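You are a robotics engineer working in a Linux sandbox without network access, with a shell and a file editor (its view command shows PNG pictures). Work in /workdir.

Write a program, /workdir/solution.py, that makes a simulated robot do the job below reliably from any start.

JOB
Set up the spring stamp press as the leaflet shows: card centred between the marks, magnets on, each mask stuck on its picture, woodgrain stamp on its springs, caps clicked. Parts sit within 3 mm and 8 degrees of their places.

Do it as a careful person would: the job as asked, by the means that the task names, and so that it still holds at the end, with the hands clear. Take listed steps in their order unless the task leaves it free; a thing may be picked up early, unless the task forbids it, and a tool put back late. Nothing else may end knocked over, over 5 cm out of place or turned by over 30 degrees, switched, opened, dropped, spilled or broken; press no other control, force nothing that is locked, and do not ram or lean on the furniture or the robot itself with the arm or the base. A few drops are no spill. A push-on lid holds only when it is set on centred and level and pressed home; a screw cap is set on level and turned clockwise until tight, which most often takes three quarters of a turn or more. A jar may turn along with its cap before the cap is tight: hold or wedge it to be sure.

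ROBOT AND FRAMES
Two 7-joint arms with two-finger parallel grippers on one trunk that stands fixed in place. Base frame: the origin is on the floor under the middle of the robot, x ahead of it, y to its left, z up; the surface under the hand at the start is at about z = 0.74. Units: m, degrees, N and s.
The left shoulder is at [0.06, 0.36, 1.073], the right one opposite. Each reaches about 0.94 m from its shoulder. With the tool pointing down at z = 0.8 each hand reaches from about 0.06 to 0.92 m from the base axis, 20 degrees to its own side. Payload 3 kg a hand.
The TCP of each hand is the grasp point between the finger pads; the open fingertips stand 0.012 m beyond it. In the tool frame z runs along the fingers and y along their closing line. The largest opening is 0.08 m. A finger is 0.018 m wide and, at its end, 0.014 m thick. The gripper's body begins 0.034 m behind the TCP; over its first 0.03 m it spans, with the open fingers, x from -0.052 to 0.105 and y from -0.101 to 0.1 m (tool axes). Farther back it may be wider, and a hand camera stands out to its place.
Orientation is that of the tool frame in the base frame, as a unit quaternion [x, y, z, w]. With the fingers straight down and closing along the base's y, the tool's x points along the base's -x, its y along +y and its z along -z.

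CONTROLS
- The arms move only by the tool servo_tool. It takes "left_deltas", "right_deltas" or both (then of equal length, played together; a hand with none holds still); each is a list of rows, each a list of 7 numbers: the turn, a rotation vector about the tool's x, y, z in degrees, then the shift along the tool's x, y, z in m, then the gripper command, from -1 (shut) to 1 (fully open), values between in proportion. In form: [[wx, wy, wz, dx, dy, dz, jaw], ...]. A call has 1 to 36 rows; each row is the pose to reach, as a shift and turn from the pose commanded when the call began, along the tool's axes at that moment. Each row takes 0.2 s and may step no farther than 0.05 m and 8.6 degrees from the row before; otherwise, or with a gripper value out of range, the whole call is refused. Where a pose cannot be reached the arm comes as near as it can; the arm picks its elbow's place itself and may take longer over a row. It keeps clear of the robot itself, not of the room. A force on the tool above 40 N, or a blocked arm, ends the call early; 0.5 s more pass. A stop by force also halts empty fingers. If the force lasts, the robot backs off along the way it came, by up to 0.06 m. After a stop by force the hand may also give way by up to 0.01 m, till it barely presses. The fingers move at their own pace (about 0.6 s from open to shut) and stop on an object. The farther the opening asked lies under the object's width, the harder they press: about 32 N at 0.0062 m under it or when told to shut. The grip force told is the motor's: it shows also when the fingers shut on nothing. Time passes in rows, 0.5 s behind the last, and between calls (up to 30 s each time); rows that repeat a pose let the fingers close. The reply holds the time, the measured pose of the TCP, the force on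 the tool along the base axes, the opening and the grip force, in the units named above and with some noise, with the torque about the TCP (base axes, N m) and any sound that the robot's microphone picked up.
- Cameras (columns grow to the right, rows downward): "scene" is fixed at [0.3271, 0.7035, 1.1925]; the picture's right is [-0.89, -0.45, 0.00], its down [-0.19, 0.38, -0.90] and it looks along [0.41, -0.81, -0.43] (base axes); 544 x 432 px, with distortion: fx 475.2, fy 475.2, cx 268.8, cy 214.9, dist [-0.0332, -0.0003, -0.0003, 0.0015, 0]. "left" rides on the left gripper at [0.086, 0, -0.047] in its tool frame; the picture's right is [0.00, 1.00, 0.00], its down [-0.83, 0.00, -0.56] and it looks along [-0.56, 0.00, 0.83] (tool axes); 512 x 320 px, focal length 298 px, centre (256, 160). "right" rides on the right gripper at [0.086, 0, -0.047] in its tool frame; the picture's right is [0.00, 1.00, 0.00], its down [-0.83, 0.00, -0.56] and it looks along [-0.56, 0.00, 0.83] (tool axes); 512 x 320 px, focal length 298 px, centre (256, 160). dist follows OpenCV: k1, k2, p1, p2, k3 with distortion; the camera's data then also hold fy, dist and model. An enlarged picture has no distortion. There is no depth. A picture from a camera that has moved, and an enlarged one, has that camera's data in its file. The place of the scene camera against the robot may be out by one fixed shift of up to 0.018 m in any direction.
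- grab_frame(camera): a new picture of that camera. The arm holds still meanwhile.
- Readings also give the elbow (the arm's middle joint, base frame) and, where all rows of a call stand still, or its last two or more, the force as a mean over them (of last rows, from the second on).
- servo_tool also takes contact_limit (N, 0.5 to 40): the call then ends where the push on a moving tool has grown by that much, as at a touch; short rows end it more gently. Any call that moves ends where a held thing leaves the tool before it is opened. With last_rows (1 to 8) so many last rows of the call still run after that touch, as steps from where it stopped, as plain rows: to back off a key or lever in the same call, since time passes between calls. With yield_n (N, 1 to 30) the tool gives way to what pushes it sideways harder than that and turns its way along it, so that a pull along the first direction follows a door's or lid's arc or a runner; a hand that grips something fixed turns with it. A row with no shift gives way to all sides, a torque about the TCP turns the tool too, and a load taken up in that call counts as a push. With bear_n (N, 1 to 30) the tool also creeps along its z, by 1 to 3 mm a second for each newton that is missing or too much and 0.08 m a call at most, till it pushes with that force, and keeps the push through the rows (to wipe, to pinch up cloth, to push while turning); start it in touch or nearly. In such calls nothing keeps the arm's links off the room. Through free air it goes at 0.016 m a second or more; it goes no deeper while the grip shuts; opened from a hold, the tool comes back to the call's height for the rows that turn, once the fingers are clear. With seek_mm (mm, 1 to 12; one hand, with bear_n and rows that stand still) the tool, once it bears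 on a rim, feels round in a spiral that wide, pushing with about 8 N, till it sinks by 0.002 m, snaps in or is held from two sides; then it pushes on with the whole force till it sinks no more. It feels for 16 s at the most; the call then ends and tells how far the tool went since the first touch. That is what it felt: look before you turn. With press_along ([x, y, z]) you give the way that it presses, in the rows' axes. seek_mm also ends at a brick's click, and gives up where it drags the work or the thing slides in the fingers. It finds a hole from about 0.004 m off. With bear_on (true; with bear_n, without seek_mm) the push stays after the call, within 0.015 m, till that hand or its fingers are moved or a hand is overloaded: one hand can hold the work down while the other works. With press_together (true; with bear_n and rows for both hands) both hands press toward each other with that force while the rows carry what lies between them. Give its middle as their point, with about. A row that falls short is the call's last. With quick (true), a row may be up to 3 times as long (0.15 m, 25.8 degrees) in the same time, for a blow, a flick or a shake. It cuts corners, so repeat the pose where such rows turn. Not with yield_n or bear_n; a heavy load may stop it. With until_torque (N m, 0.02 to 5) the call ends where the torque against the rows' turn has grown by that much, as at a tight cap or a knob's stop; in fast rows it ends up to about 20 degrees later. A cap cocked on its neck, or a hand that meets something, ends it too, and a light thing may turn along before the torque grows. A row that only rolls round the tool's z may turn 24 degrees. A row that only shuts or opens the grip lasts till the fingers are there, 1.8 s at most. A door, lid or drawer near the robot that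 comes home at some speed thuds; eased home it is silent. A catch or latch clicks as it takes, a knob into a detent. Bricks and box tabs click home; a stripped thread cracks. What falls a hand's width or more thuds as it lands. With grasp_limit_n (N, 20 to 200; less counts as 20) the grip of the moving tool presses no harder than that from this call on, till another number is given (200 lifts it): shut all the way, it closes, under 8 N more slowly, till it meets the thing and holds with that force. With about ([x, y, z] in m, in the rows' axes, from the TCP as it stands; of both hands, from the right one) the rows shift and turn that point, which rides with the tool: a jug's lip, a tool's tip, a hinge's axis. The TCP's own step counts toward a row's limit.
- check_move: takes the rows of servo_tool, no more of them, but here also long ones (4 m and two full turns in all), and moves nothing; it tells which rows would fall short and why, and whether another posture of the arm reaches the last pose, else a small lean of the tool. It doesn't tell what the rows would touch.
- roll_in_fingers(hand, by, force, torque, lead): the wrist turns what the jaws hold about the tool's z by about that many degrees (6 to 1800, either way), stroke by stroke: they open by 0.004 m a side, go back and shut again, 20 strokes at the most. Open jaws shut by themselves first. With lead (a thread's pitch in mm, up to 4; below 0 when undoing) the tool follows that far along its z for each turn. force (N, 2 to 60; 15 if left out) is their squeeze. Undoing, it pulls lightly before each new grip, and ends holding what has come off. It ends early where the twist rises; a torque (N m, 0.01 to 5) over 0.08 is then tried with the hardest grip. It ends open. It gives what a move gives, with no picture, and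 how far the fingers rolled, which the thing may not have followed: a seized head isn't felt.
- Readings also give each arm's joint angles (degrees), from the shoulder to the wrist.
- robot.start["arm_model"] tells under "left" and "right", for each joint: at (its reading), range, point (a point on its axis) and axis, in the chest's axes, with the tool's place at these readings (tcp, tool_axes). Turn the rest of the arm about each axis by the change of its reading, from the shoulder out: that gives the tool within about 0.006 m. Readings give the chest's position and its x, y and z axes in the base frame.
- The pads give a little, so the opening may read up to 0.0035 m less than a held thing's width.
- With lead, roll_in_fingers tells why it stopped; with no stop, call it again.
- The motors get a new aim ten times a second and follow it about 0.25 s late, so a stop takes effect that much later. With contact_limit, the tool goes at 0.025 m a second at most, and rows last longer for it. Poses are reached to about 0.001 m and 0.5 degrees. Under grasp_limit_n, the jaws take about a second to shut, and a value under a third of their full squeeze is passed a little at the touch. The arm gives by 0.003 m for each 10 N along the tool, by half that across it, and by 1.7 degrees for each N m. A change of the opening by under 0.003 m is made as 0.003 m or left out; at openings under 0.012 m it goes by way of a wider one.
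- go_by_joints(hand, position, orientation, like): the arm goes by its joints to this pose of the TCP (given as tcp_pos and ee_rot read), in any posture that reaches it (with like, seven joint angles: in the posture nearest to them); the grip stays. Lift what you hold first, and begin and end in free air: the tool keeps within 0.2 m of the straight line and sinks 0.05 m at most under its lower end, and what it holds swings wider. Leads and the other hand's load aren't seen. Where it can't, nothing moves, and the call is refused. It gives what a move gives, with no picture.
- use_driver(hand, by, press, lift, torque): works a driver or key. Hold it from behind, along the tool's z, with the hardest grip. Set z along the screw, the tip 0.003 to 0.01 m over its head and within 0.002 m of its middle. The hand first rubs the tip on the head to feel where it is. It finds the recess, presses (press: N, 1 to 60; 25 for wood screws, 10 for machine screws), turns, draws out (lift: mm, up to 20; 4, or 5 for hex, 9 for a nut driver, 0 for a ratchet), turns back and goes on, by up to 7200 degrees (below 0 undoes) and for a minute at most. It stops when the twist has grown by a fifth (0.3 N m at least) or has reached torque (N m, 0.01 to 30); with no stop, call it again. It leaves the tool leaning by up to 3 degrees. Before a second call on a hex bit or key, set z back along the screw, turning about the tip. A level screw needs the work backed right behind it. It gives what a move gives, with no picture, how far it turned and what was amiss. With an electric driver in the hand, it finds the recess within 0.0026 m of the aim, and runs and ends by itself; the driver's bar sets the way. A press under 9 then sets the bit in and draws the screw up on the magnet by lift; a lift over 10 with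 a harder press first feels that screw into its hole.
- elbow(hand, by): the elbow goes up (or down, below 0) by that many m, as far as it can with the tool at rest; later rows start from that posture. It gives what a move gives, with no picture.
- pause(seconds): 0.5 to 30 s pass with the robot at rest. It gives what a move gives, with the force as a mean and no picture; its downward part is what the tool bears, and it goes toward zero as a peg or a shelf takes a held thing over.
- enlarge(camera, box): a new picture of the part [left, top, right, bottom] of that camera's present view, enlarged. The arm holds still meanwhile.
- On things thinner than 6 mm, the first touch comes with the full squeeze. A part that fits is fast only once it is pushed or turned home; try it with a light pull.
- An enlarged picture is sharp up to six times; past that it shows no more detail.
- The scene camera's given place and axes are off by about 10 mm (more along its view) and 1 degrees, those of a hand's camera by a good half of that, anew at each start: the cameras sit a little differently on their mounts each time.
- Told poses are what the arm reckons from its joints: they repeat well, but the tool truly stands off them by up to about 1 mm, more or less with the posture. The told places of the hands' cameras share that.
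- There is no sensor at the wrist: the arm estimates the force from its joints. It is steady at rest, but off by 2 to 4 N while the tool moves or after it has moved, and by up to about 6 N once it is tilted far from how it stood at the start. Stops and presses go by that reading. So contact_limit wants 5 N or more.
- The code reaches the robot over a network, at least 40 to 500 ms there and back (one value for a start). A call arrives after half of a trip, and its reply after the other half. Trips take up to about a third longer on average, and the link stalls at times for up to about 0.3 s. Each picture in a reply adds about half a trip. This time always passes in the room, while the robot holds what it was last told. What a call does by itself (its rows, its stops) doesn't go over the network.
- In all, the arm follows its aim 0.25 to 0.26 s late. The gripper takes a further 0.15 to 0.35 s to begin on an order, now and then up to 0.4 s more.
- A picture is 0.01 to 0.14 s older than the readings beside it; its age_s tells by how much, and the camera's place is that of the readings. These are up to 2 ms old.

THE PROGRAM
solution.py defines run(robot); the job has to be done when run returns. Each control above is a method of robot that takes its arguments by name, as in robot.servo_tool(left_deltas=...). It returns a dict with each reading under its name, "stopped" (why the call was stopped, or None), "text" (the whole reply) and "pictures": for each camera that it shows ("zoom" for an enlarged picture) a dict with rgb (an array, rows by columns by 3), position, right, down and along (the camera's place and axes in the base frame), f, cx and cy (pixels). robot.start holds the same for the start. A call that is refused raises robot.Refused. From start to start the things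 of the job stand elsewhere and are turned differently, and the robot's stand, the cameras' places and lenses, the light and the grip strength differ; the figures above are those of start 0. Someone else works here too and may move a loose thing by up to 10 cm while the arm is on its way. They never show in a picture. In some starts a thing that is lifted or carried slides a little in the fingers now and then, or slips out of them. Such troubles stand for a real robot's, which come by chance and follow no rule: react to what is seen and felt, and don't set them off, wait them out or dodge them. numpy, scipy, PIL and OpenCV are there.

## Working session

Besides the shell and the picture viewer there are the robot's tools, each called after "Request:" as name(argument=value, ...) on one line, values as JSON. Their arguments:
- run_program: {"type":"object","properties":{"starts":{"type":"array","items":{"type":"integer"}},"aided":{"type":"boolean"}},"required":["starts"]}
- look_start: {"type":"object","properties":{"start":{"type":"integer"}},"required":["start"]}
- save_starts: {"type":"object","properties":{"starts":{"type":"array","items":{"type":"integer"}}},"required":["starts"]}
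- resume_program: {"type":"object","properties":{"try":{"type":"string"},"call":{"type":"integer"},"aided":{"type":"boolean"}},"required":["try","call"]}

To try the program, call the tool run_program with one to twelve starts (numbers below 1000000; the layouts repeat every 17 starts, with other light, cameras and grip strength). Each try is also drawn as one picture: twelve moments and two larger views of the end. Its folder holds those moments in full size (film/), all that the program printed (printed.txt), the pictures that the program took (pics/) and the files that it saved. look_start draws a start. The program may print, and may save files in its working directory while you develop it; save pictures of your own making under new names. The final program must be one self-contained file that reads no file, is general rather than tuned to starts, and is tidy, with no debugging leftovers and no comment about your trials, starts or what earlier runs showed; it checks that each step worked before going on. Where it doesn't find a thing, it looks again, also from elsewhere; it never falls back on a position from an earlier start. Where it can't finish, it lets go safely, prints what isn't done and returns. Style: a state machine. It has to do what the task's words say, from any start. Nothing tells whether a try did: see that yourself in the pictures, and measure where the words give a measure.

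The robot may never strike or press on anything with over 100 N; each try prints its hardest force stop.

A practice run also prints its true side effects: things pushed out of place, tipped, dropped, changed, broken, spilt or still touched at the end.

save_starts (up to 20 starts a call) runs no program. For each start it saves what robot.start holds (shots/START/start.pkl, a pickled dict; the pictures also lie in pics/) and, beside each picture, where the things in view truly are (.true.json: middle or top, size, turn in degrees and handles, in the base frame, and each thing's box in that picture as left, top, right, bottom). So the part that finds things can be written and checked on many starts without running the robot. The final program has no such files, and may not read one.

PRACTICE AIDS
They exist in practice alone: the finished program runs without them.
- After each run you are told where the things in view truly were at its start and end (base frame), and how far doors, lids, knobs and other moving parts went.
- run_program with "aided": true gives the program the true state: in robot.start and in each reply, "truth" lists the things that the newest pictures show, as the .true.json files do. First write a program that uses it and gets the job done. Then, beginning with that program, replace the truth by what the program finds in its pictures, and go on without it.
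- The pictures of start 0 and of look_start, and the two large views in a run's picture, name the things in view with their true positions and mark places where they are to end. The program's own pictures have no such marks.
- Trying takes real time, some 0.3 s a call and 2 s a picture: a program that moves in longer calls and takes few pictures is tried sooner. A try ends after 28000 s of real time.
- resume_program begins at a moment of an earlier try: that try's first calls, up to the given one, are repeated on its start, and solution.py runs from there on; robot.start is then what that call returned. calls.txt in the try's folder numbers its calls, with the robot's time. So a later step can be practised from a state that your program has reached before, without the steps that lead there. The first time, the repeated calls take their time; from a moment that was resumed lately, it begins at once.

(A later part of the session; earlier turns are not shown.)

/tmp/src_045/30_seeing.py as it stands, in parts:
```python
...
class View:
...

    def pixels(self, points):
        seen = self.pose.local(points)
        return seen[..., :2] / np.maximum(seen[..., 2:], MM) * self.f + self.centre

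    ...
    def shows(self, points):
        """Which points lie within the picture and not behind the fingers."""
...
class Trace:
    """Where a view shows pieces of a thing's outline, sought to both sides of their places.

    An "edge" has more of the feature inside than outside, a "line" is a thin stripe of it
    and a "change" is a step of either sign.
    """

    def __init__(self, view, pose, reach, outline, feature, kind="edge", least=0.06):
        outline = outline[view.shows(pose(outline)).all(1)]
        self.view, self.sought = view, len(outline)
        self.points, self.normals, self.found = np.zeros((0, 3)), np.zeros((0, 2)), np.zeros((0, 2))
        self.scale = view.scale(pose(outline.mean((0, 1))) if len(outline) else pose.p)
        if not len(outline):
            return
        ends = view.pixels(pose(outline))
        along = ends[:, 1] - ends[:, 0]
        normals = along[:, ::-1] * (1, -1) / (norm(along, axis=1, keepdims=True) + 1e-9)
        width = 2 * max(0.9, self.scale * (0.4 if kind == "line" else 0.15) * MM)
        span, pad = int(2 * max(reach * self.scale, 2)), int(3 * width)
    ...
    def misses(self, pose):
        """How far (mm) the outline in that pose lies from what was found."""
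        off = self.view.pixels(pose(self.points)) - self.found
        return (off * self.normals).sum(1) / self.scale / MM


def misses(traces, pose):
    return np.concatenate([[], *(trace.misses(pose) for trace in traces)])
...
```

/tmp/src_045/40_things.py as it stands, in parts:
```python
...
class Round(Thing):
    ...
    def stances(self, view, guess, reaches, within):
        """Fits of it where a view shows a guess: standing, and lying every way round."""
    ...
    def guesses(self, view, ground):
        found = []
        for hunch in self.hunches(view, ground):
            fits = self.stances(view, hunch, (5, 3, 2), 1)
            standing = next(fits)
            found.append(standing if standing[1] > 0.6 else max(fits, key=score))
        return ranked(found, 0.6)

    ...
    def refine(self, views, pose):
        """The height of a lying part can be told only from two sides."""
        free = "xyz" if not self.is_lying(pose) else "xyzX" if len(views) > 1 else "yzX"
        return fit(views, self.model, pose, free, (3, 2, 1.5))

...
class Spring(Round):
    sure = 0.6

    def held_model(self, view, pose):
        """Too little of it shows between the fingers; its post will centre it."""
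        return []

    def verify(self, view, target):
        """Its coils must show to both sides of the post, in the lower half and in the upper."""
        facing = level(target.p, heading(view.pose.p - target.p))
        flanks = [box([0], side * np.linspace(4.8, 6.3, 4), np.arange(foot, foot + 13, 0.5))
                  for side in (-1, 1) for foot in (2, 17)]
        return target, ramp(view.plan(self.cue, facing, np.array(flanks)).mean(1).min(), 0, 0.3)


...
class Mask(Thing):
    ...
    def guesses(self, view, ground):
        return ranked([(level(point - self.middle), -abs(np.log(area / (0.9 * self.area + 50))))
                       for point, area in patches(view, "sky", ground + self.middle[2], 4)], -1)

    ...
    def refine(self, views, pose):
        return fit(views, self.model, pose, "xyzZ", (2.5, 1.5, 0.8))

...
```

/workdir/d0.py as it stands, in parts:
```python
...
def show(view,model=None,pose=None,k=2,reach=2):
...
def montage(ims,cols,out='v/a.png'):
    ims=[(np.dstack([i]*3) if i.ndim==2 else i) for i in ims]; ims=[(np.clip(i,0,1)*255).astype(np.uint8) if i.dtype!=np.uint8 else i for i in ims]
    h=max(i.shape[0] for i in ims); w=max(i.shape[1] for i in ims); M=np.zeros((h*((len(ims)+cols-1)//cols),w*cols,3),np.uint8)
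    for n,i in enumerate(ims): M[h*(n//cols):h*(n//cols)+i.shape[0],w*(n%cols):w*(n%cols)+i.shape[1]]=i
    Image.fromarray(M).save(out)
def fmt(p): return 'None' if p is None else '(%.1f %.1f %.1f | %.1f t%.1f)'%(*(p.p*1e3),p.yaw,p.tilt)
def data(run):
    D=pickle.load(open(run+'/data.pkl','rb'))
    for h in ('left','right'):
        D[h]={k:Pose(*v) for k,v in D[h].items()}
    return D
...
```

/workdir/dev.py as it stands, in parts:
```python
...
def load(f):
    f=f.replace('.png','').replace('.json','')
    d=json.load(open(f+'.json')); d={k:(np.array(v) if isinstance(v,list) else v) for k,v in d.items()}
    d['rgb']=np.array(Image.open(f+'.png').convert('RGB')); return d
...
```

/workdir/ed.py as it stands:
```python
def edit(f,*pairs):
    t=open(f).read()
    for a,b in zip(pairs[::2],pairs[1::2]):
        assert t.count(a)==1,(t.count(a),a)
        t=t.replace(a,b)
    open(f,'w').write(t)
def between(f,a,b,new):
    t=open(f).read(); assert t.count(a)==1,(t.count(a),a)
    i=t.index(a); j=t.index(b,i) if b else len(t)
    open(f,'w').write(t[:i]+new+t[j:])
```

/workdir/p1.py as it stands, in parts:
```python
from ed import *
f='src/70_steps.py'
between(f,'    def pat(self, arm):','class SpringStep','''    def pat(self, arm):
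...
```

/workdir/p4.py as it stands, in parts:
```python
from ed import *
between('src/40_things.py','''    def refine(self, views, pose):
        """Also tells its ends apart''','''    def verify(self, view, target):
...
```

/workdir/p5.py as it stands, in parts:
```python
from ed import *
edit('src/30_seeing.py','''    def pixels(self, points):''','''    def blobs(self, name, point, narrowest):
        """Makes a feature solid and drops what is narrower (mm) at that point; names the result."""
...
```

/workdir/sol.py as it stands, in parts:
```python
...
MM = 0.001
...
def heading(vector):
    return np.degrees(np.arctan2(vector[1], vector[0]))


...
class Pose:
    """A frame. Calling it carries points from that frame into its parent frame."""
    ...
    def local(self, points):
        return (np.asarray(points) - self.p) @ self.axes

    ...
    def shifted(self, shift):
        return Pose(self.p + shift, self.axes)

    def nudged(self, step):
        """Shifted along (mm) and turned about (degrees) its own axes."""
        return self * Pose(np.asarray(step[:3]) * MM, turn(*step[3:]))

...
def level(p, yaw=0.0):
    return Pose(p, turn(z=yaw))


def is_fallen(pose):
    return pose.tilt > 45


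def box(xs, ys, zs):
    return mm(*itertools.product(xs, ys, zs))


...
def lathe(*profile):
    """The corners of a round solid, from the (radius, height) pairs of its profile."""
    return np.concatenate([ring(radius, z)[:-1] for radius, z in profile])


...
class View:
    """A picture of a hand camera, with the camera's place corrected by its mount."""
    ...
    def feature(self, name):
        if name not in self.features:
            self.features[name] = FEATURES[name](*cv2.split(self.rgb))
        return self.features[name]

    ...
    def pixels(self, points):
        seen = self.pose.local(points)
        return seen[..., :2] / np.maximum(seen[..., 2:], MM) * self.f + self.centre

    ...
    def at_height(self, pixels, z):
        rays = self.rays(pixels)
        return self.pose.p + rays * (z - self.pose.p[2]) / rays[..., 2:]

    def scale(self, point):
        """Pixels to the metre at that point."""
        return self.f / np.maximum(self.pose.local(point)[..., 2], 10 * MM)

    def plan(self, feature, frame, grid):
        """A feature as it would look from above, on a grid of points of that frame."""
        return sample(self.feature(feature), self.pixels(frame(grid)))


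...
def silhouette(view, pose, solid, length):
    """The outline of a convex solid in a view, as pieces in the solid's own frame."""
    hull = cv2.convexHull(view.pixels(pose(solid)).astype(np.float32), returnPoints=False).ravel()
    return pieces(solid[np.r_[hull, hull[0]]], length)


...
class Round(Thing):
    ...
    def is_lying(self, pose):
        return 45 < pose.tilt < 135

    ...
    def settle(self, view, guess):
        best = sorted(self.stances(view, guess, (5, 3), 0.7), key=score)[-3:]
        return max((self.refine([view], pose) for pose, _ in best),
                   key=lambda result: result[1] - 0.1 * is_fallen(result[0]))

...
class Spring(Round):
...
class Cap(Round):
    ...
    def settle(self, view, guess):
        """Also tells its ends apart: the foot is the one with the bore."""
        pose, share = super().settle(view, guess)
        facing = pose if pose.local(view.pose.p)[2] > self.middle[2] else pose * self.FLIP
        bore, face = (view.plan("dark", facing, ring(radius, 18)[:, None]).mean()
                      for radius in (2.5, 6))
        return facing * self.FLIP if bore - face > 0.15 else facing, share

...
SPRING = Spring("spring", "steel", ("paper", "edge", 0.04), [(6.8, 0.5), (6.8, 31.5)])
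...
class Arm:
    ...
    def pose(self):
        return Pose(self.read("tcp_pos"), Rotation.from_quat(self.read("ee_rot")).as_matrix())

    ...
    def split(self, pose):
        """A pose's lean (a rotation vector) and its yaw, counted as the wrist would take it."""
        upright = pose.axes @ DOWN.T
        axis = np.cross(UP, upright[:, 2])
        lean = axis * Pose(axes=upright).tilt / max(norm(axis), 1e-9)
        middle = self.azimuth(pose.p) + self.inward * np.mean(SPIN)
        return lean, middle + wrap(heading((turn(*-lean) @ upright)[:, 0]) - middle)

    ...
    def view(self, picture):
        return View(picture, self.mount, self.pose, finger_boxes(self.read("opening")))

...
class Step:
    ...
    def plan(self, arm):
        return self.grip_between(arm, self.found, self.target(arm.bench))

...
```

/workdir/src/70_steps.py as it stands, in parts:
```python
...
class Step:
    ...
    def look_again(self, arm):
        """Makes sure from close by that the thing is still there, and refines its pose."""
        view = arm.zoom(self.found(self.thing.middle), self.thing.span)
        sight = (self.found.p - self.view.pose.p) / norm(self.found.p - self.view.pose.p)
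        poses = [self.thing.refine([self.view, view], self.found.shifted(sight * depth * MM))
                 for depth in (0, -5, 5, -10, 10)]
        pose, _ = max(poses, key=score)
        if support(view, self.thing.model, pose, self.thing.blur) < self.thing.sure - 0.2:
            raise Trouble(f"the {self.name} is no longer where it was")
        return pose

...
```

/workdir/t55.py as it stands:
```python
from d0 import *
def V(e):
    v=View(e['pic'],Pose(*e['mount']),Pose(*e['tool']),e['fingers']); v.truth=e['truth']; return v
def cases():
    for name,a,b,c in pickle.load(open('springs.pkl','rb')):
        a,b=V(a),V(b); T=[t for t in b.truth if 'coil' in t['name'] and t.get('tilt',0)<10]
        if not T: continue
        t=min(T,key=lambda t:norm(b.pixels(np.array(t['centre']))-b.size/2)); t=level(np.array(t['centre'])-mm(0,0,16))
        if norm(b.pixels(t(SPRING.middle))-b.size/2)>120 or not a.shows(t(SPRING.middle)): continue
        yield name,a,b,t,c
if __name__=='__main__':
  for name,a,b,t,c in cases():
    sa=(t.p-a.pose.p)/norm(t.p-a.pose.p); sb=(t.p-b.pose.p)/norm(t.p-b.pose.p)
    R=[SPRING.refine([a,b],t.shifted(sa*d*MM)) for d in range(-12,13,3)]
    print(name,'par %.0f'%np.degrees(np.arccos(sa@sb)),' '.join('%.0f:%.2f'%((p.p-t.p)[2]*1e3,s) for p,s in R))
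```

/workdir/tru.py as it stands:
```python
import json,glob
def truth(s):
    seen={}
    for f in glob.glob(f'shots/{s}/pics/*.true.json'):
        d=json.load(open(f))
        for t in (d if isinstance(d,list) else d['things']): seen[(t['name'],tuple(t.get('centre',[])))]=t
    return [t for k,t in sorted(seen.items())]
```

View /workdir/v/a.png

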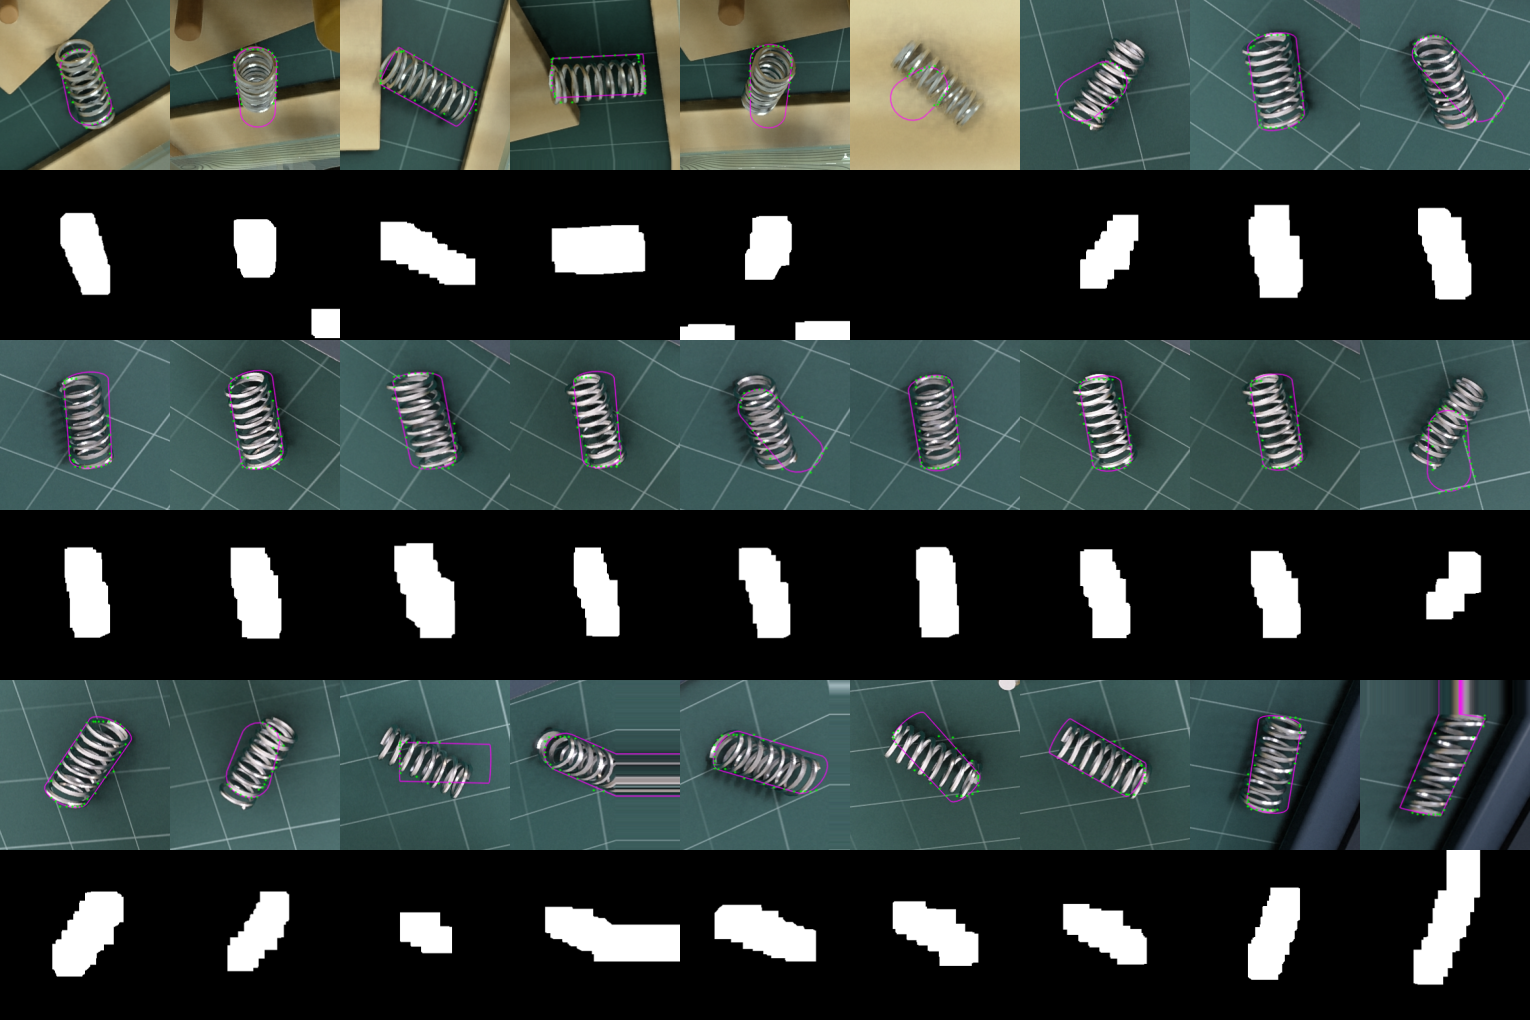

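```bash
cd /workdir && cat > t57.py <<'EOF'
from d0 import *
import sys
C=pickle.load(open('lying.pkl','rb'))
def V(e): return View(e['pic'],Pose(*e['mount']),Pose(*e['tool']),e['fingers'])
ims=[]
CL,OP,BL,LEAST,RAD=map(float,sys.argv[1:6])
def disk(n): return cv2.getStructuringElement(cv2.MORPH_ELLIPSE,(n,n))
def solid(view,point):
    s=view.scale(point)*MM; key=('solid',round(s*2)); s=round(s*2)/2
    if key not in view.features:
        im=cv2.morphologyEx(view.feature('steel'),cv2.MORPH_CLOSE,disk(int(CL*s)|1))
        im=cv2.morphologyEx(im,cv2.MORPH_OPEN,disk(int(OP*s)|1))
        view.features[key]=cv2.GaussianBlur(im,(0,0),max(BL*s,.5))
    return key
LY=lathe((RAD,.5),(RAD,31.5))
def model(self,view,pose):
    if self.is_lying(pose): return [(silhouette(view,pose,LY,4*MM),solid(view,pose.p),'edge',LEAST)]
    return [(silhouette(view,pose,self.solid,4*MM),*self.edges)]
Spring.model=model
R=[]
for k,(run,e,t) in enumerate(C):
    v=V(e); c=np.array(t['centre'])
    if v.f<400 or norm(v.pixels(c)-v.size/2)>70: continue
    rng=np.random.default_rng(k)
    g=level(v.at_height(v.pixels(c+rng.normal(0,.002,3)),c[2]-.0068+.016)-SPRING.middle)
    p,s=SPRING.settle(v,g)
    err=norm(p(SPRING.middle)-c)*1e3
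    R.append((s,err,p.tilt>45))
    im=show(v,SPRING.model,p,1); q=v.pixels(c); r=int(v.scale(c)*.03)
    crop=lambda a:cv2.resize(cv2.getRectSubPix(a,(2*r,2*r),tuple(map(float,q))),(150,150),interpolation=cv2.INTER_AREA)
    ims.append(np.vstack([crop(im),np.dstack([crop((v.feature(solid(v,c))*255).astype(np.uint8))]*3)]))
R=np.array(R); print(sys.argv[1:],len(R),'lying',R[:,2].sum(),'good',((R[:,0]>.6)&(R[:,1]<3)&(R[:,2]>0)).sum(),'median',np.median(R,0))
if len(sys.argv)>6: montage(ims[:10]+ims[-20:],10)
EOF
for a in "4 4 0.4 0.05 6.8" "4 4 0.4 0.05 6.3" "3 4 0.4 0.05 6.3" "5 3 0.4 0.05 6.5" "4 6 0.8 0.03 6.3" "3 2 0.8 0.03 6.3"; do python3 t57.py $a & done; wait;  python3 t57.py 4 4 0.4 0.05 6.5 1; nproc
```

```text
['3', '4', '0.4', '0.05', '6.3'] 38 lying 37.0 good 15 median [0.5875 1.3335 1.    ]
['4', '4', '0.4', '0.05', '6.3'] 38 lying 36.0 good 11 median [0.575  1.2971 1.    ]
['4', '4', '0.4', '0.05', '6.8'] 38 lying 37.0 good 15 median [0.55   1.7502 1.    ]
['3', '2', '0.8', '0.03', '6.3'] 38 lying 36.0 good 16 median [0.6    1.1967 1.    ]
['4', '6', '0.8', '0.03', '6.3'] 38 lying 37.0 good 16 median [0.6    1.3878 1.    ]
['5', '3', '0.4', '0.05', '6.5'] 38 lying 33.0 good 9 median [0.55   1.6581 1.    ]
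['4', '4', '0.4', '0.05', '6.5', '1'] 38 lying 38.0 good 9 median [0.575  1.4173 1.    ]
2
```

View /workdir/v/a.png

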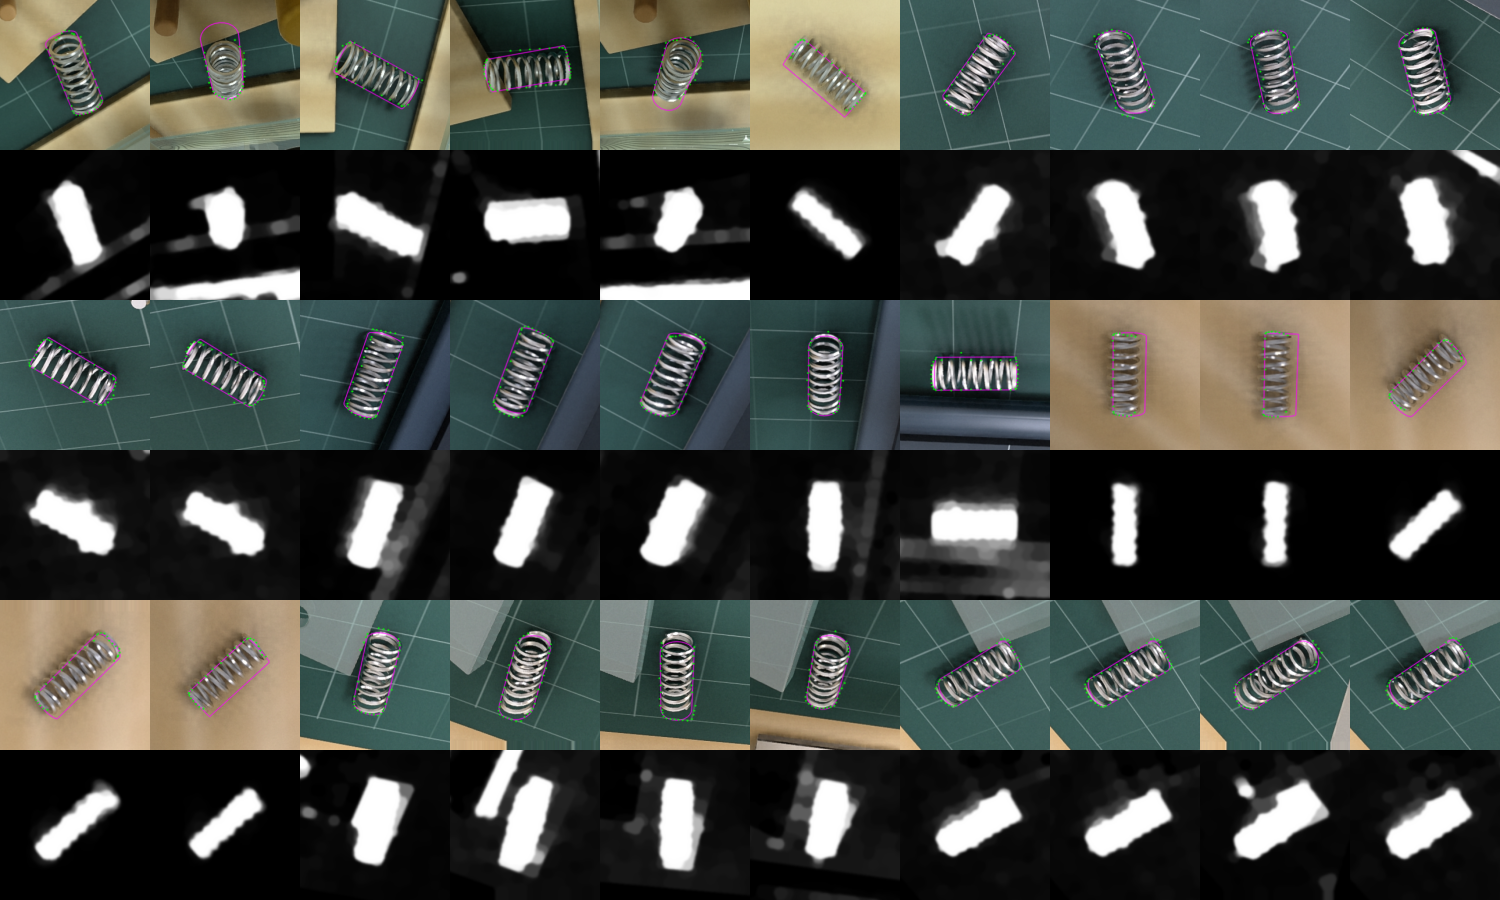

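```bash
cd /workdir && cp -r src /tmp/src_046 && python3 - <<'EOF'
from ed import *
edit('src/30_seeing.py',
'''    def pixels(self, points):
        seen''','''    def filled(self, name, point):
        """Fills a feature's gaps and drops its thin lines, as at that point; names the result."""
        size = round(3.5 * MM * self.scale(point)) | 1
        if (name, -size) not in self.features:
            disc = cv2.getStructuringElement(cv2.MORPH_ELLIPSE, (size, size))
            image = cv2.morphologyEx(self.feature(name), cv2.MORPH_CLOSE, disc)
            image = cv2.morphologyEx(image, cv2.MORPH_OPEN, disc)
            self.features[name, -size] = cv2.GaussianBlur(image, (0, 0), size / 6)
        return name, -size

    def pixels(self, points):
        seen''',
'''    and a "change" is a step of either sign.
    """

    def __init__(self, view, pose, reach, outline, feature, kind="edge", least=0.06):
        outline = outline[view.shows(pose(outline)).all(1)]
        self.view, self.sought = view, len(outline)
''','''    and a "change" is a step of either sign. Along a `ragged` outline, misses count so much less.
    """

    def __init__(self, view, pose, reach, outline, feature, kind="edge", least=0.06, ragged=1):
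        outline, reach = outline[view.shows(pose(outline)).all(1)], reach + (ragged - 1) * MM
        self.view, self.sought, self.ragged = view, len(outline), ragged
''',
'''/ self.scale / MM


def misses''','''/ self.scale / MM / self.ragged


def misses''')
edit('src/40_things.py',
'''    sure = 0.6

    def held_model''','''    sure = 0.6

    def model(self, view, pose):
        """From the side it is mostly gaps, so a lying spring is traced with them filled in."""
        (rim, *edges), = super().model(view, pose)
        if self.is_lying(pose):
            edges = view.filled(self.cue, pose.p), "edge", 0.04, 3
        return [(rim, *edges)]

    def held_model''')
EOF
./build && cat > t58.py <<'EOF'
from d0 import *
from t55 import cases,V
import sys
def both(v,g):
    S=list(SPRING.stances(v,g,(5,3),.7)); st=SPRING.refine([v],S[0][0]); ly=max((SPRING.refine([v],p) for p,_ in sorted(S[1:],key=score)[-3:]),key=score)
    return st,ly
if sys.argv[1]=='l':
  for k,(run,e,t) in enumerate(pickle.load(open('lying.pkl','rb'))):
    v=V(e); c=np.array(t['centre'])
    if v.f<400 or norm(v.pixels(c)-v.size/2)>70: continue
    rng=np.random.default_rng(k)
    g=level(v.at_height(v.pixels(c+rng.normal(0,.002,3)),c[2]-.0068+.016)-SPRING.middle)
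    st,ly=both(v,g); print('L %.2f/%.2f e%.0f'%(st[1],ly[1],norm(ly[0](SPRING.middle)-c)*1e3),end=' | ')
else:
  for name,a,b,t,c in cases():
    if a.f<400: continue
    g=level(a.at_height(a.pixels(t(SPRING.middle)),.748+.016)-SPRING.middle)
    st,ly=both(a,g); print('S %.2f/%.2f'%(st[1],ly[1]),end=' | ')
print()
EOF
python3 t58.py l > /tmp/l.txt & python3 t58.py s; wait; cat /tmp/l.txt
```

```text
S 0.72/0.68 | S 0.93/0.65 | S 0.80/0.53 | S 0.82/0.53 | S 0.82/0.53 | S 0.97/0.85 | S 0.80/0.68 | S 0.90/0.65 | S 0.95/0.60 | S 0.93/0.55 | S 0.90/0.80 | S 0.85/0.53 | S 0.70/0.70 | S 0.85/0.65 | S 0.82/0.78 | S 0.65/0.72 | S 0.85/0.62 | S 0.62/0.55 | S 0.88/0.55 | S 0.93/0.60 | S 0.95/0.85 | S 0.65/0.53 | S 0.85/0.53 | S 0.88/0.60 | S 0.78/0.55 | S 0.85/0.72 | S 0.78/0.65 | S 0.88/0.55 | S 0.75/0.53 | S 0.93/0.60 | S 0.78/0.55 | S 0.97/0.90 | S 0.68/0.68 | S 0.82/0.62 | S 0.95/0.70 | S 0.88/0.60 | S 0.75/0.60 | S 0.90/0.60 | S 1.00/1.00 | S 0.80/0.55 | S 0.90/0.75 | S 0.93/0.55 | S 0.72/0.55 | S 0.85/0.57 | S 0.65/0.53 | S 0.88/0.55 | S 0.65/0.55 | S 0.78/0.55 | 
L 0.57/0.90 e1 | L 0.38/0.70 e1 | L 0.35/0.82 e1 | L 0.40/0.85 e4 | L 0.50/0.72 e1 | L 0.33/0.62 e2 | L 0.38/0.75 e1 | L 0.33/0.95 e1 | L 0.38/0.85 e1 | L 0.30/0.97 e2 | L 0.33/1.00 e1 | L 0.40/0.88 e2 | L 0.38/0.85 e1 | L 0.33/1.00 e1 | L 0.35/0.97 e1 | L 0.23/0.90 e1 | L 0.35/0.93 e2 | L 0.28/0.85 e0 | L 0.30/0.95 e2 | L 0.25/1.00 e1 | L 0.28/0.85 e1 | L 0.35/1.00 e1 | L 0.40/0.90 e1 | L 0.45/0.90 e0 | L 0.33/0.95 e2 | L 0.28/0.57 e1 | L 0.38/0.53 e3 | L 0.25/0.60 e0 | L 0.28/0.68 e2 | L 0.28/0.65 e2 | L 0.42/0.85 e2 | L 0.50/0.90 e0 | L 0.62/0.85 e2 | L 0.57/0.93 e2 | L 0.25/1.00 e1 | L 0.35/0.97 e1 | L 0.38/0.90 e2 | L 0.35/1.00 e1 | 
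```

```bash
cd /workdir && python3 - <<'EOF'
from ed import *
edit('src/40_things.py',
'''        (rim, *edges), = super().model(view, pose)
        if self.is_lying(pose):
            edges = view.filled(self.cue, pose.p), "edge", 0.04, 3
        return [(rim, *edges)]
''','''        if not self.is_lying(pose):
            return super().model(view, pose)
        rim = silhouette(view, pose, self.solid * (0.9, 0.9, 1), 4 * MM)
        return [(rim, view.filled(self.cue, pose.p), "edge", 0.04, 3)]

    def refine(self, views, pose):
        """Its coils repeat, so a fit can catch on the wrong turn of them."""
        whole = super().refine
        return max((whole(views, pose.nudged((0, 0, z, 0, 0, 0))) for z in (0, -4, 4)), key=score)
''')
edit('src/70_steps.py','for depth in (0, -5, 5, -10, 10)]','for depth in (0, -4, 4, -8, 8, -12, 12)]')
EOF
./build && cat > t59.py <<'EOF'
from d0 import *
import sys
for run in sys.argv[1:]:
    D=pickle.load(open('runs/%s/data.pkl'%run,'rb')); n=0
    for e in D['log']:
        if 'mount' not in e or not e['truth'] or not ('find' in e['tag'] and 'spring' in e['tag']): continue
        v=View(e['pic'],Pose(*e['mount']),Pose(*e['tool']),e['fingers'])
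        T=[np.array(t['centre']) for t in e['truth'] if 'coil' in t['name']]
        near=lambda p:min([norm(v.pixels(p)-v.pixels(c))/v.scale(c) for c in T]+[1])<.015
        if v.f<400:
            n+=1
            if n>6: continue
            G=SPRING.guesses(v,.748)
            print(run,'wide',['%s%s'%('L' if is_fallen(g) else 'S','' if near(g(SPRING.middle)) else '!%.2f,%.2f'%tuple(g.p[:2])) for g in G])
        elif not near(v.at_height(v.size/2,.76)):
            p,s=SPRING.settle(v,level(v.at_height(v.size/2,.76)-SPRING.middle))
            if not near(p(SPRING.middle)): print(run,'  zoom false %.2f'%s,fmt(p))
EOF
python3 t59.py 046_start20 046_start29 046_start0 046_start32 045_start2 > /tmp/a.txt & python3 t59.py 046_start10 046_start2 046_start30 046_start28 045_start12 045_start15 > /tmp/b.txt; wait; grep -h wide /tmp/a.txt /tmp/b.txt; grep -h "false" /tmp/a.txt /tmp/b.txt | sort -k4 -r | head -30
```

```text
046_start20 wide ['L!0.69,-0.15', 'S', 'S']
046_start20 wide ['S']
046_start29 wide ['L!0.70,-0.02', 'S', 'L!0.56,-0.05', 'S']
046_start29 wide ['L!1.07,-0.10', 'L!0.87,-0.11', 'L!0.88,0.12', 'L!0.87,-0.16', 'L!0.94,0.13', 'L!0.87,0.10']
046_start29 wide ['L!1.00,0.39', 'L!0.93,0.10', 'L!0.86,0.41', 'L!1.15,0.35', 'L!0.88,0.12', 'L!1.15,0.32', 'L!0.89,0.47', 'L!1.39,0.12']
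046_start29 wide ['L', 'L!0.60,-0.12', 'L!0.47,-0.13']
046_start29 wide ['L!0.90,-0.08']
046_start29 wide ['L!0.93,0.11', 'L!1.36,0.14', 'L!1.13,0.34']
046_start0 wide ['S', 'S']
046_start0 wide ['L', 'L!0.53,0.02', 'S!0.60,0.22']
046_start0 wide []
046_start0 wide ['S', 'L!0.71,-0.13', 'L!0.66,-0.12']
046_start0 wide ['L!0.47,-0.01']
046_start0 wide ['L!0.52,0.15']
046_start32 wide ['S', 'S']
046_start32 wide ['S']
046_start32 wide ['S', 'L!0.56,-0.01']
046_start32 wide []
046_start32 wide ['S', 'L!0.59,-0.07']
045_start2 wide ['S', 'S', 'L!0.96,-0.14', 'L!0.91,-0.13']
045_start2 wide ['L!0.96,-0.14', 'L!0.91,-0.13', 'S']
046_start10 wide ['S', 'L!0.92,-0.02', 'S']
046_start10 wide ['L!0.94,-0.02', 'L!0.94,0.17', 'L!0.77,0.06', 'L!0.91,0.22', 'L!0.83,0.20', 'L!0.69,0.01']
046_start10 wide ['L', 'L!0.64,-0.06', 'S', 'L!0.70,-0.17']
046_start10 wide ['L!0.62,-0.05', 'L!0.56,-0.05']
046_start10 wide ['L!0.94,-0.01', 'L!0.68,-0.05', 'L!0.71,-0.05', 'L']
046_start10 wide ['L', 'L!0.72,-0.14', 'L!0.56,-0.03', 'L!0.80,-0.14']
046_start2 wide ['S', 'S', 'L!0.96,-0.13']
046_start2 wide ['L!1.01,0.18', 'L!1.11,0.13', 'L!0.73,-0.04', 'L!0.95,0.12', 'L!0.81,0.01', 'L!0.78,0.22']
046_start2 wide ['L!1.10,0.38', 'L!0.86,0.50', 'L!0.92,0.63']
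046_start2 wide ['L', 'S', 'L!0.93,-0.16']
046_start2 wide ['L', 'L']
046_start2 wide ['L', 'L!0.93,-0.14']
046_start30 wide ['L!0.98,0.21', 'L!0.93,0.18', 'L!0.99,-0.06', 'L!0.82,0.02', 'L!0.96,0.18', 'L!1.03,0.18', 'L!0.94,-0.06']
046_start30 wide ['S', 'S']
046_start30 wide ['S']
046_start28 wide ['S', 'S', 'L!0.96,-0.14', 'L!0.93,-0.16']
046_start28 wide ['L!0.75,-0.18', 'L!0.92,-0.17']
046_start28 wide ['S', 'L', 'S', 'L!0.60,-0.15', 'L!0.72,-0.07', 'L!0.71,-0.09', 'L!0.78,-0.18']
045_start12 wide ['L!0.64,-0.08', 'L!0.70,-0.02', 'L!0.56,-0.06', 'L!0.54,-0.08', 'L!0.61,-0.08', 'S', 'S']
045_start12 wide ['S']
045_start15 wide ['L!0.60,0.02', 'L!0.50,-0.08', 'L!0.71,-0.14', 'L!0.62,-0.03']
045_start15 wide ['L!0.70,0.01']
045_start15 wide ['S', 'S']
045_start15 wide ['S!0.78,0.13', 'L!0.86,-0.05', 'L!0.86,-0.07', 'S!0.70,0.16']
045_start15 wide ['L!0.93,0.19', 'L!0.78,0.34', 'L!0.89,0.13', 'L!0.79,0.39']
045_start15 wide ['S!0.81,-0.22', 'S', 'S', 'L!0.60,-0.10']
045_start15   zoom false 0.88 (707.5 9.7 751.0 | 45.0 t90.0)
046_start0   zoom false 0.80 (987.2 -104.9 751.0 | 90.0 t90.0)
046_start29   zoom false 0.78 (932.3 112.7 751.0 | 45.0 t90.0)
046_start29   zoom false 0.76 (857.6 -127.2 751.0 | 0.0 t90.0)
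046_start10   zoom false 0.75 (991.6 12.9 751.0 | -90.0 t90.0)
046_start2   zoom false 0.75 (971.4 -139.9 751.0 | 90.0 t90.0)
046_start2   zoom false 0.75 (933.9 102.5 751.0 | 0.0 t90.0)
046_start29   zoom false 0.75 (882.1 -116.2 751.0 | 45.0 t90.0)
046_start0   zoom false 0.75 (858.9 186.4 751.0 | -135.0 t90.0)
046_start0   zoom false 0.75 (826.9 434.2 751.0 | 180.0 t90.0)
046_start2   zoom false 0.75 (813.0 12.4 751.0 | 90.0 t90.0)
046_start29   zoom false 0.73 (928.8 70.4 751.0 | -45.0 t90.0)
046_start0   zoom false 0.72 (996.9 -49.6 751.0 | -90.0 t90.0)
046_start0   zoom false 0.72 (979.7 -40.2 751.0 | -90.0 t90.0)
046_start2   zoom false 0.72 (970.9 -146.3 751.0 | 90.0 t90.0)
046_start0   zoom false 0.72 (970.4 176.0 751.0 | 0.0 t90.0)
046_start2   zoom false 0.72 (955.3 -146.3 751.0 | 45.0 t90.0)
046_start29   zoom false 0.72 (950.0 71.4 751.0 | 0.0 t90.0)
046_start29   zoom false 0.72 (939.4 100.6 751.0 | 0.0 t90.0)
046_start2   zoom false 0.72 (908.5 -138.5 751.0 | 45.0 t90.0)
045_start15   zoom false 0.72 (1003.3 148.7 751.0 | 180.0 t90.0)
046_start0   zoom false 0.70 (964.3 -65.9 751.0 | 45.0 t90.0)
046_start2   zoom false 0.70 (930.8 -129.8 751.0 | -90.0 t90.0)
046_start2   zoom false 0.70 (926.7 78.0 751.0 | 45.0 t90.0)
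046_start0   zoom false 0.70 (913.8 -56.2 751.0 | -45.0 t90.0)
046_start29   zoom false 0.70 (868.8 -123.9 751.0 | 135.0 t90.0)
046_start10   zoom false 0.70 (820.3 221.7 751.0 | -135.0 t90.0)
046_start10   zoom false 0.70 (731.6 -142.3 751.0 | -135.0 t90.0)
046_start0   zoom false 0.70 (605.3 -13.0 751.0 | 135.0 t90.0)
046_start10   zoom false 0.70 (1001.6 28.7 751.0 | -90.0 t90.0)
```

```bash
cd /workdir && python3 - <<'EOF'
from ed import *
edit('src/40_things.py',
'''        """From the side it is mostly gaps, so a lying spring is traced with them filled in."""
        if not self.is_lying(pose):
''','''        """Close by, a lying spring is mostly gaps, so it is traced with them filled in."""
        if not self.is_lying(pose) or view.scale(pose.p) < 2.5 / MM:
''')
EOF
./build && cat > t60.py <<'EOF'
from d0 import *
import sys
def V(e): return View(e['pic'],Pose(*e['mount']),Pose(*e['tool']),e['fingers'])
def stripes(view,pose):
    eye=pose.local(view.pose.p); facing=pose*level((0,0,0),heading(eye))
    z=np.arange(3,29,.25); out=[]
    P=view.plan('white',facing,np.array([box([5.5],[y],z) for y in (-1,0,1)])).mean(0)
    P=np.log(P+.05); Q=(P-ndimage.gaussian_filter1d(P,12))*np.hanning(len(z))
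    per=np.arange(3,5.6,.1)
    A=abs(np.exp(2j*np.pi*z/per[:,None])@Q)/np.hanning(len(z)).sum()*2
    return A.max(),per[A.argmax()],A[(per>3.4)&(per<4.4)].max()
if sys.argv[1]=='l':
  for k,(run,e,t) in enumerate(pickle.load(open('lying.pkl','rb'))):
    v=V(e); c=np.array(t['centre'])
    if v.f<400 or norm(v.pixels(c)-v.size/2)>70: continue
    rng=np.random.default_rng(k)
    g=level(v.at_height(v.pixels(c+rng.normal(0,.002,3)),c[2]-.0068+.016)-SPRING.middle)
    p,s=SPRING.settle(v,g); print('%s %.2f e%.0f'%('L' if is_fallen(p) else 'S',s,norm(p(SPRING.middle)-c)*1e3),'%.2f %.1f %.2f'%stripes(v,p),end=' | ')
else:
  for run in '046_start29 046_start0 046_start10 046_start2 045_start15'.split():
    D=pickle.load(open('runs/%s/data.pkl'%run,'rb')); n=0
    for e in D['log']:
        if 'mount' not in e or not e['truth'] or not ('find' in e['tag'] and 'spring' in e['tag']): continue
        v=V(e)
        T=[np.array(t['centre']) for t in e['truth'] if 'coil' in t['name']]
        near=lambda p:min([norm(v.pixels(p)-v.pixels(c))/v.scale(c) for c in T]+[1])<.015
        if v.f>400 and not near(v.at_height(v.size/2,.76)):
            n+=1
            if n>45: break
            p,s=SPRING.settle(v,level(v.at_height(v.size/2,.76)-SPRING.middle))
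            if not near(p(SPRING.middle)) and s>.55: print('F%s %.2f'%('L' if is_fallen(p) else 'S',s),'%.2f %.1f %.2f'%stripes(v,p),end=' | ')
print()
EOF
python3 t60.py l > /tmp/l.txt & python3 t60.py f; wait; cat /tmp/l.txt
```

```text
FL 0.62 0.05 4.1 0.05 | FL 0.72 0.15 5.5 0.05 | FL 0.78 0.21 5.3 0.10 | FL 0.72 0.09 5.5 0.05 | FL 0.60 0.29 3.1 0.18 | FL 0.57 0.30 3.1 0.17 | FL 0.76 0.12 4.4 0.11 | FL 0.75 0.14 4.5 0.13 | FL 0.62 0.25 3.6 0.25 | FL 0.57 0.27 5.5 0.09 | FL 0.60 0.23 5.5 0.08 | FL 0.57 0.01 3.4 0.01 | FL 0.57 0.01 5.2 0.00 | FL 0.57 0.27 3.1 0.15 | FL 0.73 0.12 4.1 0.12 | FL 0.68 0.00 4.6 0.00 | FL 0.70 0.14 5.5 0.08 | FL 0.59 0.21 4.9 0.17 | FL 0.59 0.21 4.8 0.17 | FL 0.62 0.27 5.1 0.16 | FL 0.60 0.07 5.4 0.05 | FL 0.60 0.28 5.5 0.10 | FL 0.62 0.22 5.5 0.11 | FL 0.57 0.01 5.5 0.01 | FL 0.65 0.04 5.5 0.03 | FL 0.75 0.10 5.1 0.07 | FL 0.60 0.09 4.3 0.09 | FL 0.60 0.03 5.5 0.02 | FL 0.67 0.09 5.4 0.08 | FL 0.72 0.18 3.3 0.17 | FL 0.60 0.04 5.4 0.03 | FL 0.68 0.01 5.5 0.00 | FL 0.57 0.01 5.5 0.01 | FL 0.57 0.25 5.5 0.19 | FL 0.57 0.08 4.8 0.07 | FL 0.57 0.08 5.5 0.06 | FL 0.65 0.00 3.4 0.00 | FL 0.62 0.00 3.5 0.00 | FL 0.70 0.03 5.5 0.02 | FL 0.70 0.14 4.7 0.11 | FL 0.60 0.04 5.5 0.02 | FL 0.62 0.06 3.7 0.06 | FL 0.72 0.00 3.5 0.00 | FL 0.80 0.31 5.5 0.09 | FL 0.57 0.14 5.5 0.05 | FL 0.72 0.17 3.3 0.16 | FL 0.70 0.15 5.5 0.09 | FL 0.56 0.11 5.1 0.09 | FL 0.70 0.01 4.7 0.01 | FL 0.65 0.13 5.1 0.07 | FL 0.60 0.06 5.5 0.04 | FL 0.60 0.05 3.6 0.05 | FL 0.70 0.12 3.4 0.12 | FL 0.75 0.11 3.4 0.11 | FL 0.62 0.03 4.1 0.03 | FL 0.68 0.12 4.6 0.11 | FL 0.57 0.24 3.6 0.24 | FL 0.57 0.02 4.0 0.02 | FL 0.57 0.02 3.6 0.02 | FL 0.65 0.01 5.5 0.01 | FL 0.68 0.18 3.4 0.18 | FL 0.70 0.03 3.2 0.02 | FL 0.60 0.04 3.5 0.04 | FL 0.75 0.02 5.5 0.01 | FL 0.70 0.03 3.2 0.03 | FL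 0.75 0.13 5.5 0.11 | FL 0.72 0.18 5.5 0.15 | FL 0.68 0.03 4.9 0.02 | FL 0.68 0.19 5.5 0.10 | FL 0.60 0.01 5.5 0.00 | FL 0.60 0.00 3.5 0.00 | FL 0.72 0.15 5.5 0.12 | FL 0.70 0.20 5.5 0.14 | FL 0.65 0.06 5.5 0.02 | FL 0.57 0.00 3.3 0.00 | FL 0.65 0.02 4.2 0.02 | FL 0.60 0.22 5.5 0.16 | FL 0.65 0.18 5.5 0.09 | FL 0.65 0.01 5.5 0.00 | FL 0.60 0.22 3.6 0.22 | FL 0.57 0.08 5.5 0.05 | FL 0.72 0.13 4.3 0.13 | FL 0.57 0.02 5.0 0.01 | FL 0.75 0.04 5.5 0.03 | FL 0.88 0.02 4.2 0.02 | FL 0.61 0.05 5.5 0.04 | FL 0.65 0.01 3.2 0.01 | FL 0.57 0.10 5.5 0.09 | FL 0.72 0.02 5.5 0.02 | 
L 1.00 e1 0.90 3.5 0.90 | L 0.68 e6 0.10 3.5 0.10 | L 0.78 e1 0.59 3.8 0.59 | L 0.80 e4 0.90 4.0 0.90 | L 0.65 e1 0.20 3.0 0.10 | L 0.70 e1 0.11 4.3 0.11 | L 0.90 e1 0.29 4.5 0.28 | L 0.85 e1 0.64 4.2 0.64 | L 0.95 e1 0.49 4.3 0.49 | L 0.95 e2 0.46 4.3 0.46 | L 1.00 e1 1.03 4.1 1.03 | L 0.85 e2 0.43 4.1 0.43 | L 0.88 e1 0.24 3.5 0.24 | L 0.93 e1 0.92 4.2 0.92 | L 0.95 e1 0.93 4.2 0.93 | L 1.00 e1 0.57 4.2 0.57 | L 0.97 e2 0.78 4.2 0.78 | L 1.00 e1 0.84 4.2 0.84 | L 0.93 e1 0.82 4.2 0.82 | L 0.97 e1 0.80 4.2 0.80 | L 0.95 e1 0.26 4.7 0.22 | L 1.00 e1 0.31 4.8 0.22 | L 0.82 e1 1.03 4.2 1.03 | L 0.95 e1 0.98 4.2 0.98 | L 0.95 e1 0.37 4.7 0.26 | L 0.72 e0 0.46 4.2 0.46 | L 0.65 e2 0.42 4.1 0.42 | L 0.75 e0 0.32 4.2 0.32 | L 0.78 e1 0.29 4.4 0.29 | L 0.70 e0 0.31 4.3 0.31 | L 0.72 e2 0.38 4.1 0.38 | L 0.85 e0 0.52 3.9 0.52 | L 0.80 e2 0.81 4.3 0.81 | L 0.85 e3 0.63 4.2 0.63 | L 0.97 e1 0.64 4.2 0.64 | L 0.95 e1 0.63 4.2 0.63 | L 0.80 e1 0.61 4.3 0.61 | L 0.90 e1 0.76 4.2 0.76 | 
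```

```bash
cd /workdir && python3 - <<'EOF'
from ed import *
edit('src/40_things.py',
'''    def refine(self, views, pose):
        """Its coils repeat,''','''    def stripes(self, view, pose):
        """How clearly a view shows its coils along it."""
        along = np.arange(3, 29, 0.25)
        facing = pose * level((0, 0, 0), heading(pose.local(view.pose.p)))
        light = np.log(view.plan("white", facing, box([5.5], [0], along)[None])[0] + 0.05)
        waves = np.hanning(len(along)) * np.exp(2j * np.pi * along / self.PITCH)
        return 4 * abs(np.mean(waves * (light - light.mean())))

    def settle(self, view, guess):
        pose, share = super().settle(view, guess)
        return pose, 0.0 if is_fallen(pose) and self.stripes(view, pose) < 0.2 else share

    def refine(self, views, pose):
        """Its coils repeat,''','''    sure = 0.6

    def model(self, view, pose):
        """Close''','''    sure = 0.6
    PITCH = 4.2     # mm

    def model(self, view, pose):
        """Close''')
EOF
./build; python3 t60.py l > /tmp/l.txt & python3 t60.py f; wait; cut -c1-900 /tmp/l.txt; cat > t61.py <<'EOF'
from t55 import *
for name,a,b,t,c in cases():
    if a.f<400: continue
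    g=level(a.at_height(a.pixels(t(SPRING.middle)),.748+.016)-SPRING.middle)
    found,s=SPRING.settle(a,g); sight=(found.p-a.pose.p)/norm(found.p-a.pose.p)
    p,s2=max([SPRING.refine([a,b],found.shifted(sight*d*MM)) for d in (0,-4,4,-8,8,-12,12)],key=score)
    print(name[:11],'%.2f %.2f'%(s,s2),'L' if is_fallen(p) else '',((p.p-t.p)*1e3).round(1),end=' | ')
EOF
python3 t61.py
```

```text
FL 0.57 0.30 3.1 0.17 | FL 0.62 0.25 3.6 0.25 | FL 0.57 0.27 3.1 0.15 | FL 0.67 0.09 5.4 0.08 | FL 0.57 0.25 5.5 0.19 | FL 0.57 0.24 3.6 0.24 | FL 0.72 0.18 5.5 0.15 | FL 0.70 0.20 5.5 0.14 | 
L 1.00 e1 0.90 3.5 0.90 | L 0.00 e6 0.10 3.5 0.10 | L 0.78 e1 0.59 3.8 0.59 | L 0.80 e4 0.90 4.0 0.90 | L 0.00 e1 0.20 3.0 0.10 | L 0.00 e1 0.11 4.3 0.11 | L 0.90 e1 0.29 4.5 0.28 | L 0.85 e1 0.64 4.2 0.64 | L 0.95 e1 0.49 4.3 0.49 | L 0.95 e2 0.46 4.3 0.46 | L 1.00 e1 1.03 4.1 1.03 | L 0.85 e2 0.43 4.1 0.43 | L 0.88 e1 0.24 3.5 0.24 | L 0.93 e1 0.92 4.2 0.92 | L 0.95 e1 0.93 4.2 0.93 | L 1.00 e1 0.57 4.2 0.57 | L 0.97 e2 0.78 4.2 0.78 | L 1.00 e1 0.84 4.2 0.84 | L 0.93 e1 0.82 4.2 0.82 | L 0.97 e1 0.80 4.2 0.80 | L 0.95 e1 0.26 4.7 0.22 | L 1.00 e1 0.31 4.8 0.22 | L 0.82 e1 1.03 4.2 1.03 | L 0.95 e1 0.98 4.2 0.98 | L 0.00 e1 0.37 4.7 0.26 | L 0.72 e0 0.46 4.2 0.46 | L 0.65 e2 0.42 4.1 0.42 | L 0.75 e0 0.32 4.2 0.32 | L 0.78 e1 0.29 4.4 0.29 | L 0.70 e0 0.31 4.3 0.31 | L 0.72 e2 0.38 4.1 0.38 | L 0.85 e0 0.52 3.9 0.52 | L 0.80 e2 0.81 4.3 0.81 | L 0.85 e3 0.63 4.2 0.63 | L 0.97 e1 0.64 4
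039_start0 0.80 0.79  [ 0.8  0.3 -0.8] | 039_start0 0.93 0.85  [ 0.3  0.2 -1. ] | 039_start5 0.82 0.82  [ 0.5 -0.9  0. ] | 039_start5 0.85 0.88  [ 0.5 -0.2 -0.3] | 039_start9 0.82 0.89  [ 0.5  0.7 -0.3] | 039_start9 0.97 0.95  [-0.5  0.8 -0.6] | 041_start2 0.90 0.95  [ 0.6 -0.1 -0.7] | 041_start2 0.90 0.81  [-0.6 -0.2 -0.7] | 041_start3 0.95 0.89  [ 0.   0.  -0.7] | 041_start3 0.93 0.96  [-0.3  0.5 -0.8] | 041_start3 0.00 0.75 L [19.5 -2.6 11. ] | 041_start8 0.85 0.85  [ 1.6  1.1 -3.1] | 041_start8 0.80 0.90  [-0.6  0.3 -0.6] | 041_start8 0.90 0.89  [-0.7 -0.1 -0.6] | 041_start8 0.91 0.82  [-0.4  0.9 -0.5] | 041_start8 0.00 0.61 L [21.2  9.9  8. ] | 044_start4 0.90 0.86  [-0.5  0.1 -0.5] | 044_start4 0.65 0.61  [  8.6  -0.3 -19.8] | 044_start4 0.88 0.93  [ 0.2  0.1 -1. ] | 044_start6 0.93 0.90  [-0.5 -0.6 -0.7] | 044_start6 0.95 0.93  [ 0.5 -1.  -1.7] | 045_start12 0.80 0.85  [-0.5 -0.1 -2.6] | 045_start12 0.85 0.84  [-1.3 -0.1 -1.2] | 045_start15 0.88 0.90  [-0.9  0.9 -0.2] | 045_start15 0.78 0.89  [-0.7  1.5 -0.1] | 045_start2 0.85 0.84  [-0.9 -0.2 -0.3] | 045_start2 0.00 0.75 L [ 8.4 -0.8 27.5] | 045_start7 0.88 0.81  [0.1 1.5 0.5] | 045_start7 0.80 0.88  [0.4 1.9 0.4] | 046_start0 0.95 0.93  [-0.6  1.   0.7] | 046_start0 0.82 0.90  [-0.5 -0.4  0.3] | 046_start10 0.00 0.78 L [22.7 -3.9  6.6] | 046_start10 0.93 0.96  [-0.3  1.2 -0.3] | 046_start2 0.82 0.82  [-0.4 -0.  -0.6] | 046_start2 0.00 0.56 L [15.8 21.4  2.2] | 046_start20 0.90 0.94  [ 0.2  0.  -1.5] | 046_start20 0.75 0.78  [ 0.6  0.1 -3. ] | 046_start28 0.93 0.90  [ 0.7 -0.7 -1.8] | 046_start28 1.00 0.86  [-2.5  0.3  0.7] | 046_start29 0.82 0.85  [-0.2  0.9 -1.4] | 046_start29 0.00 0.66 L [-3.8  5.   1.9] | 046_start30 0.93 0.93  [ 1.  -0.5 -0.8] | 046_start30 0.75 0.85  [ 1.6 -0.5 -1.6] | 046_start32 0.85 0.89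  [-0.3  0.6 -0. ] | 046_start32 0.85 0.89  [-0.5 -0.4  0.3] | 046_start32 0.88 0.90  [-0.4  0.4  0.3] | 046_start7 0.68 0.85  [0.4 1.9 0.6] | 046_start7 0.80 0.88  [0.1 1.8 0.3] | 
```

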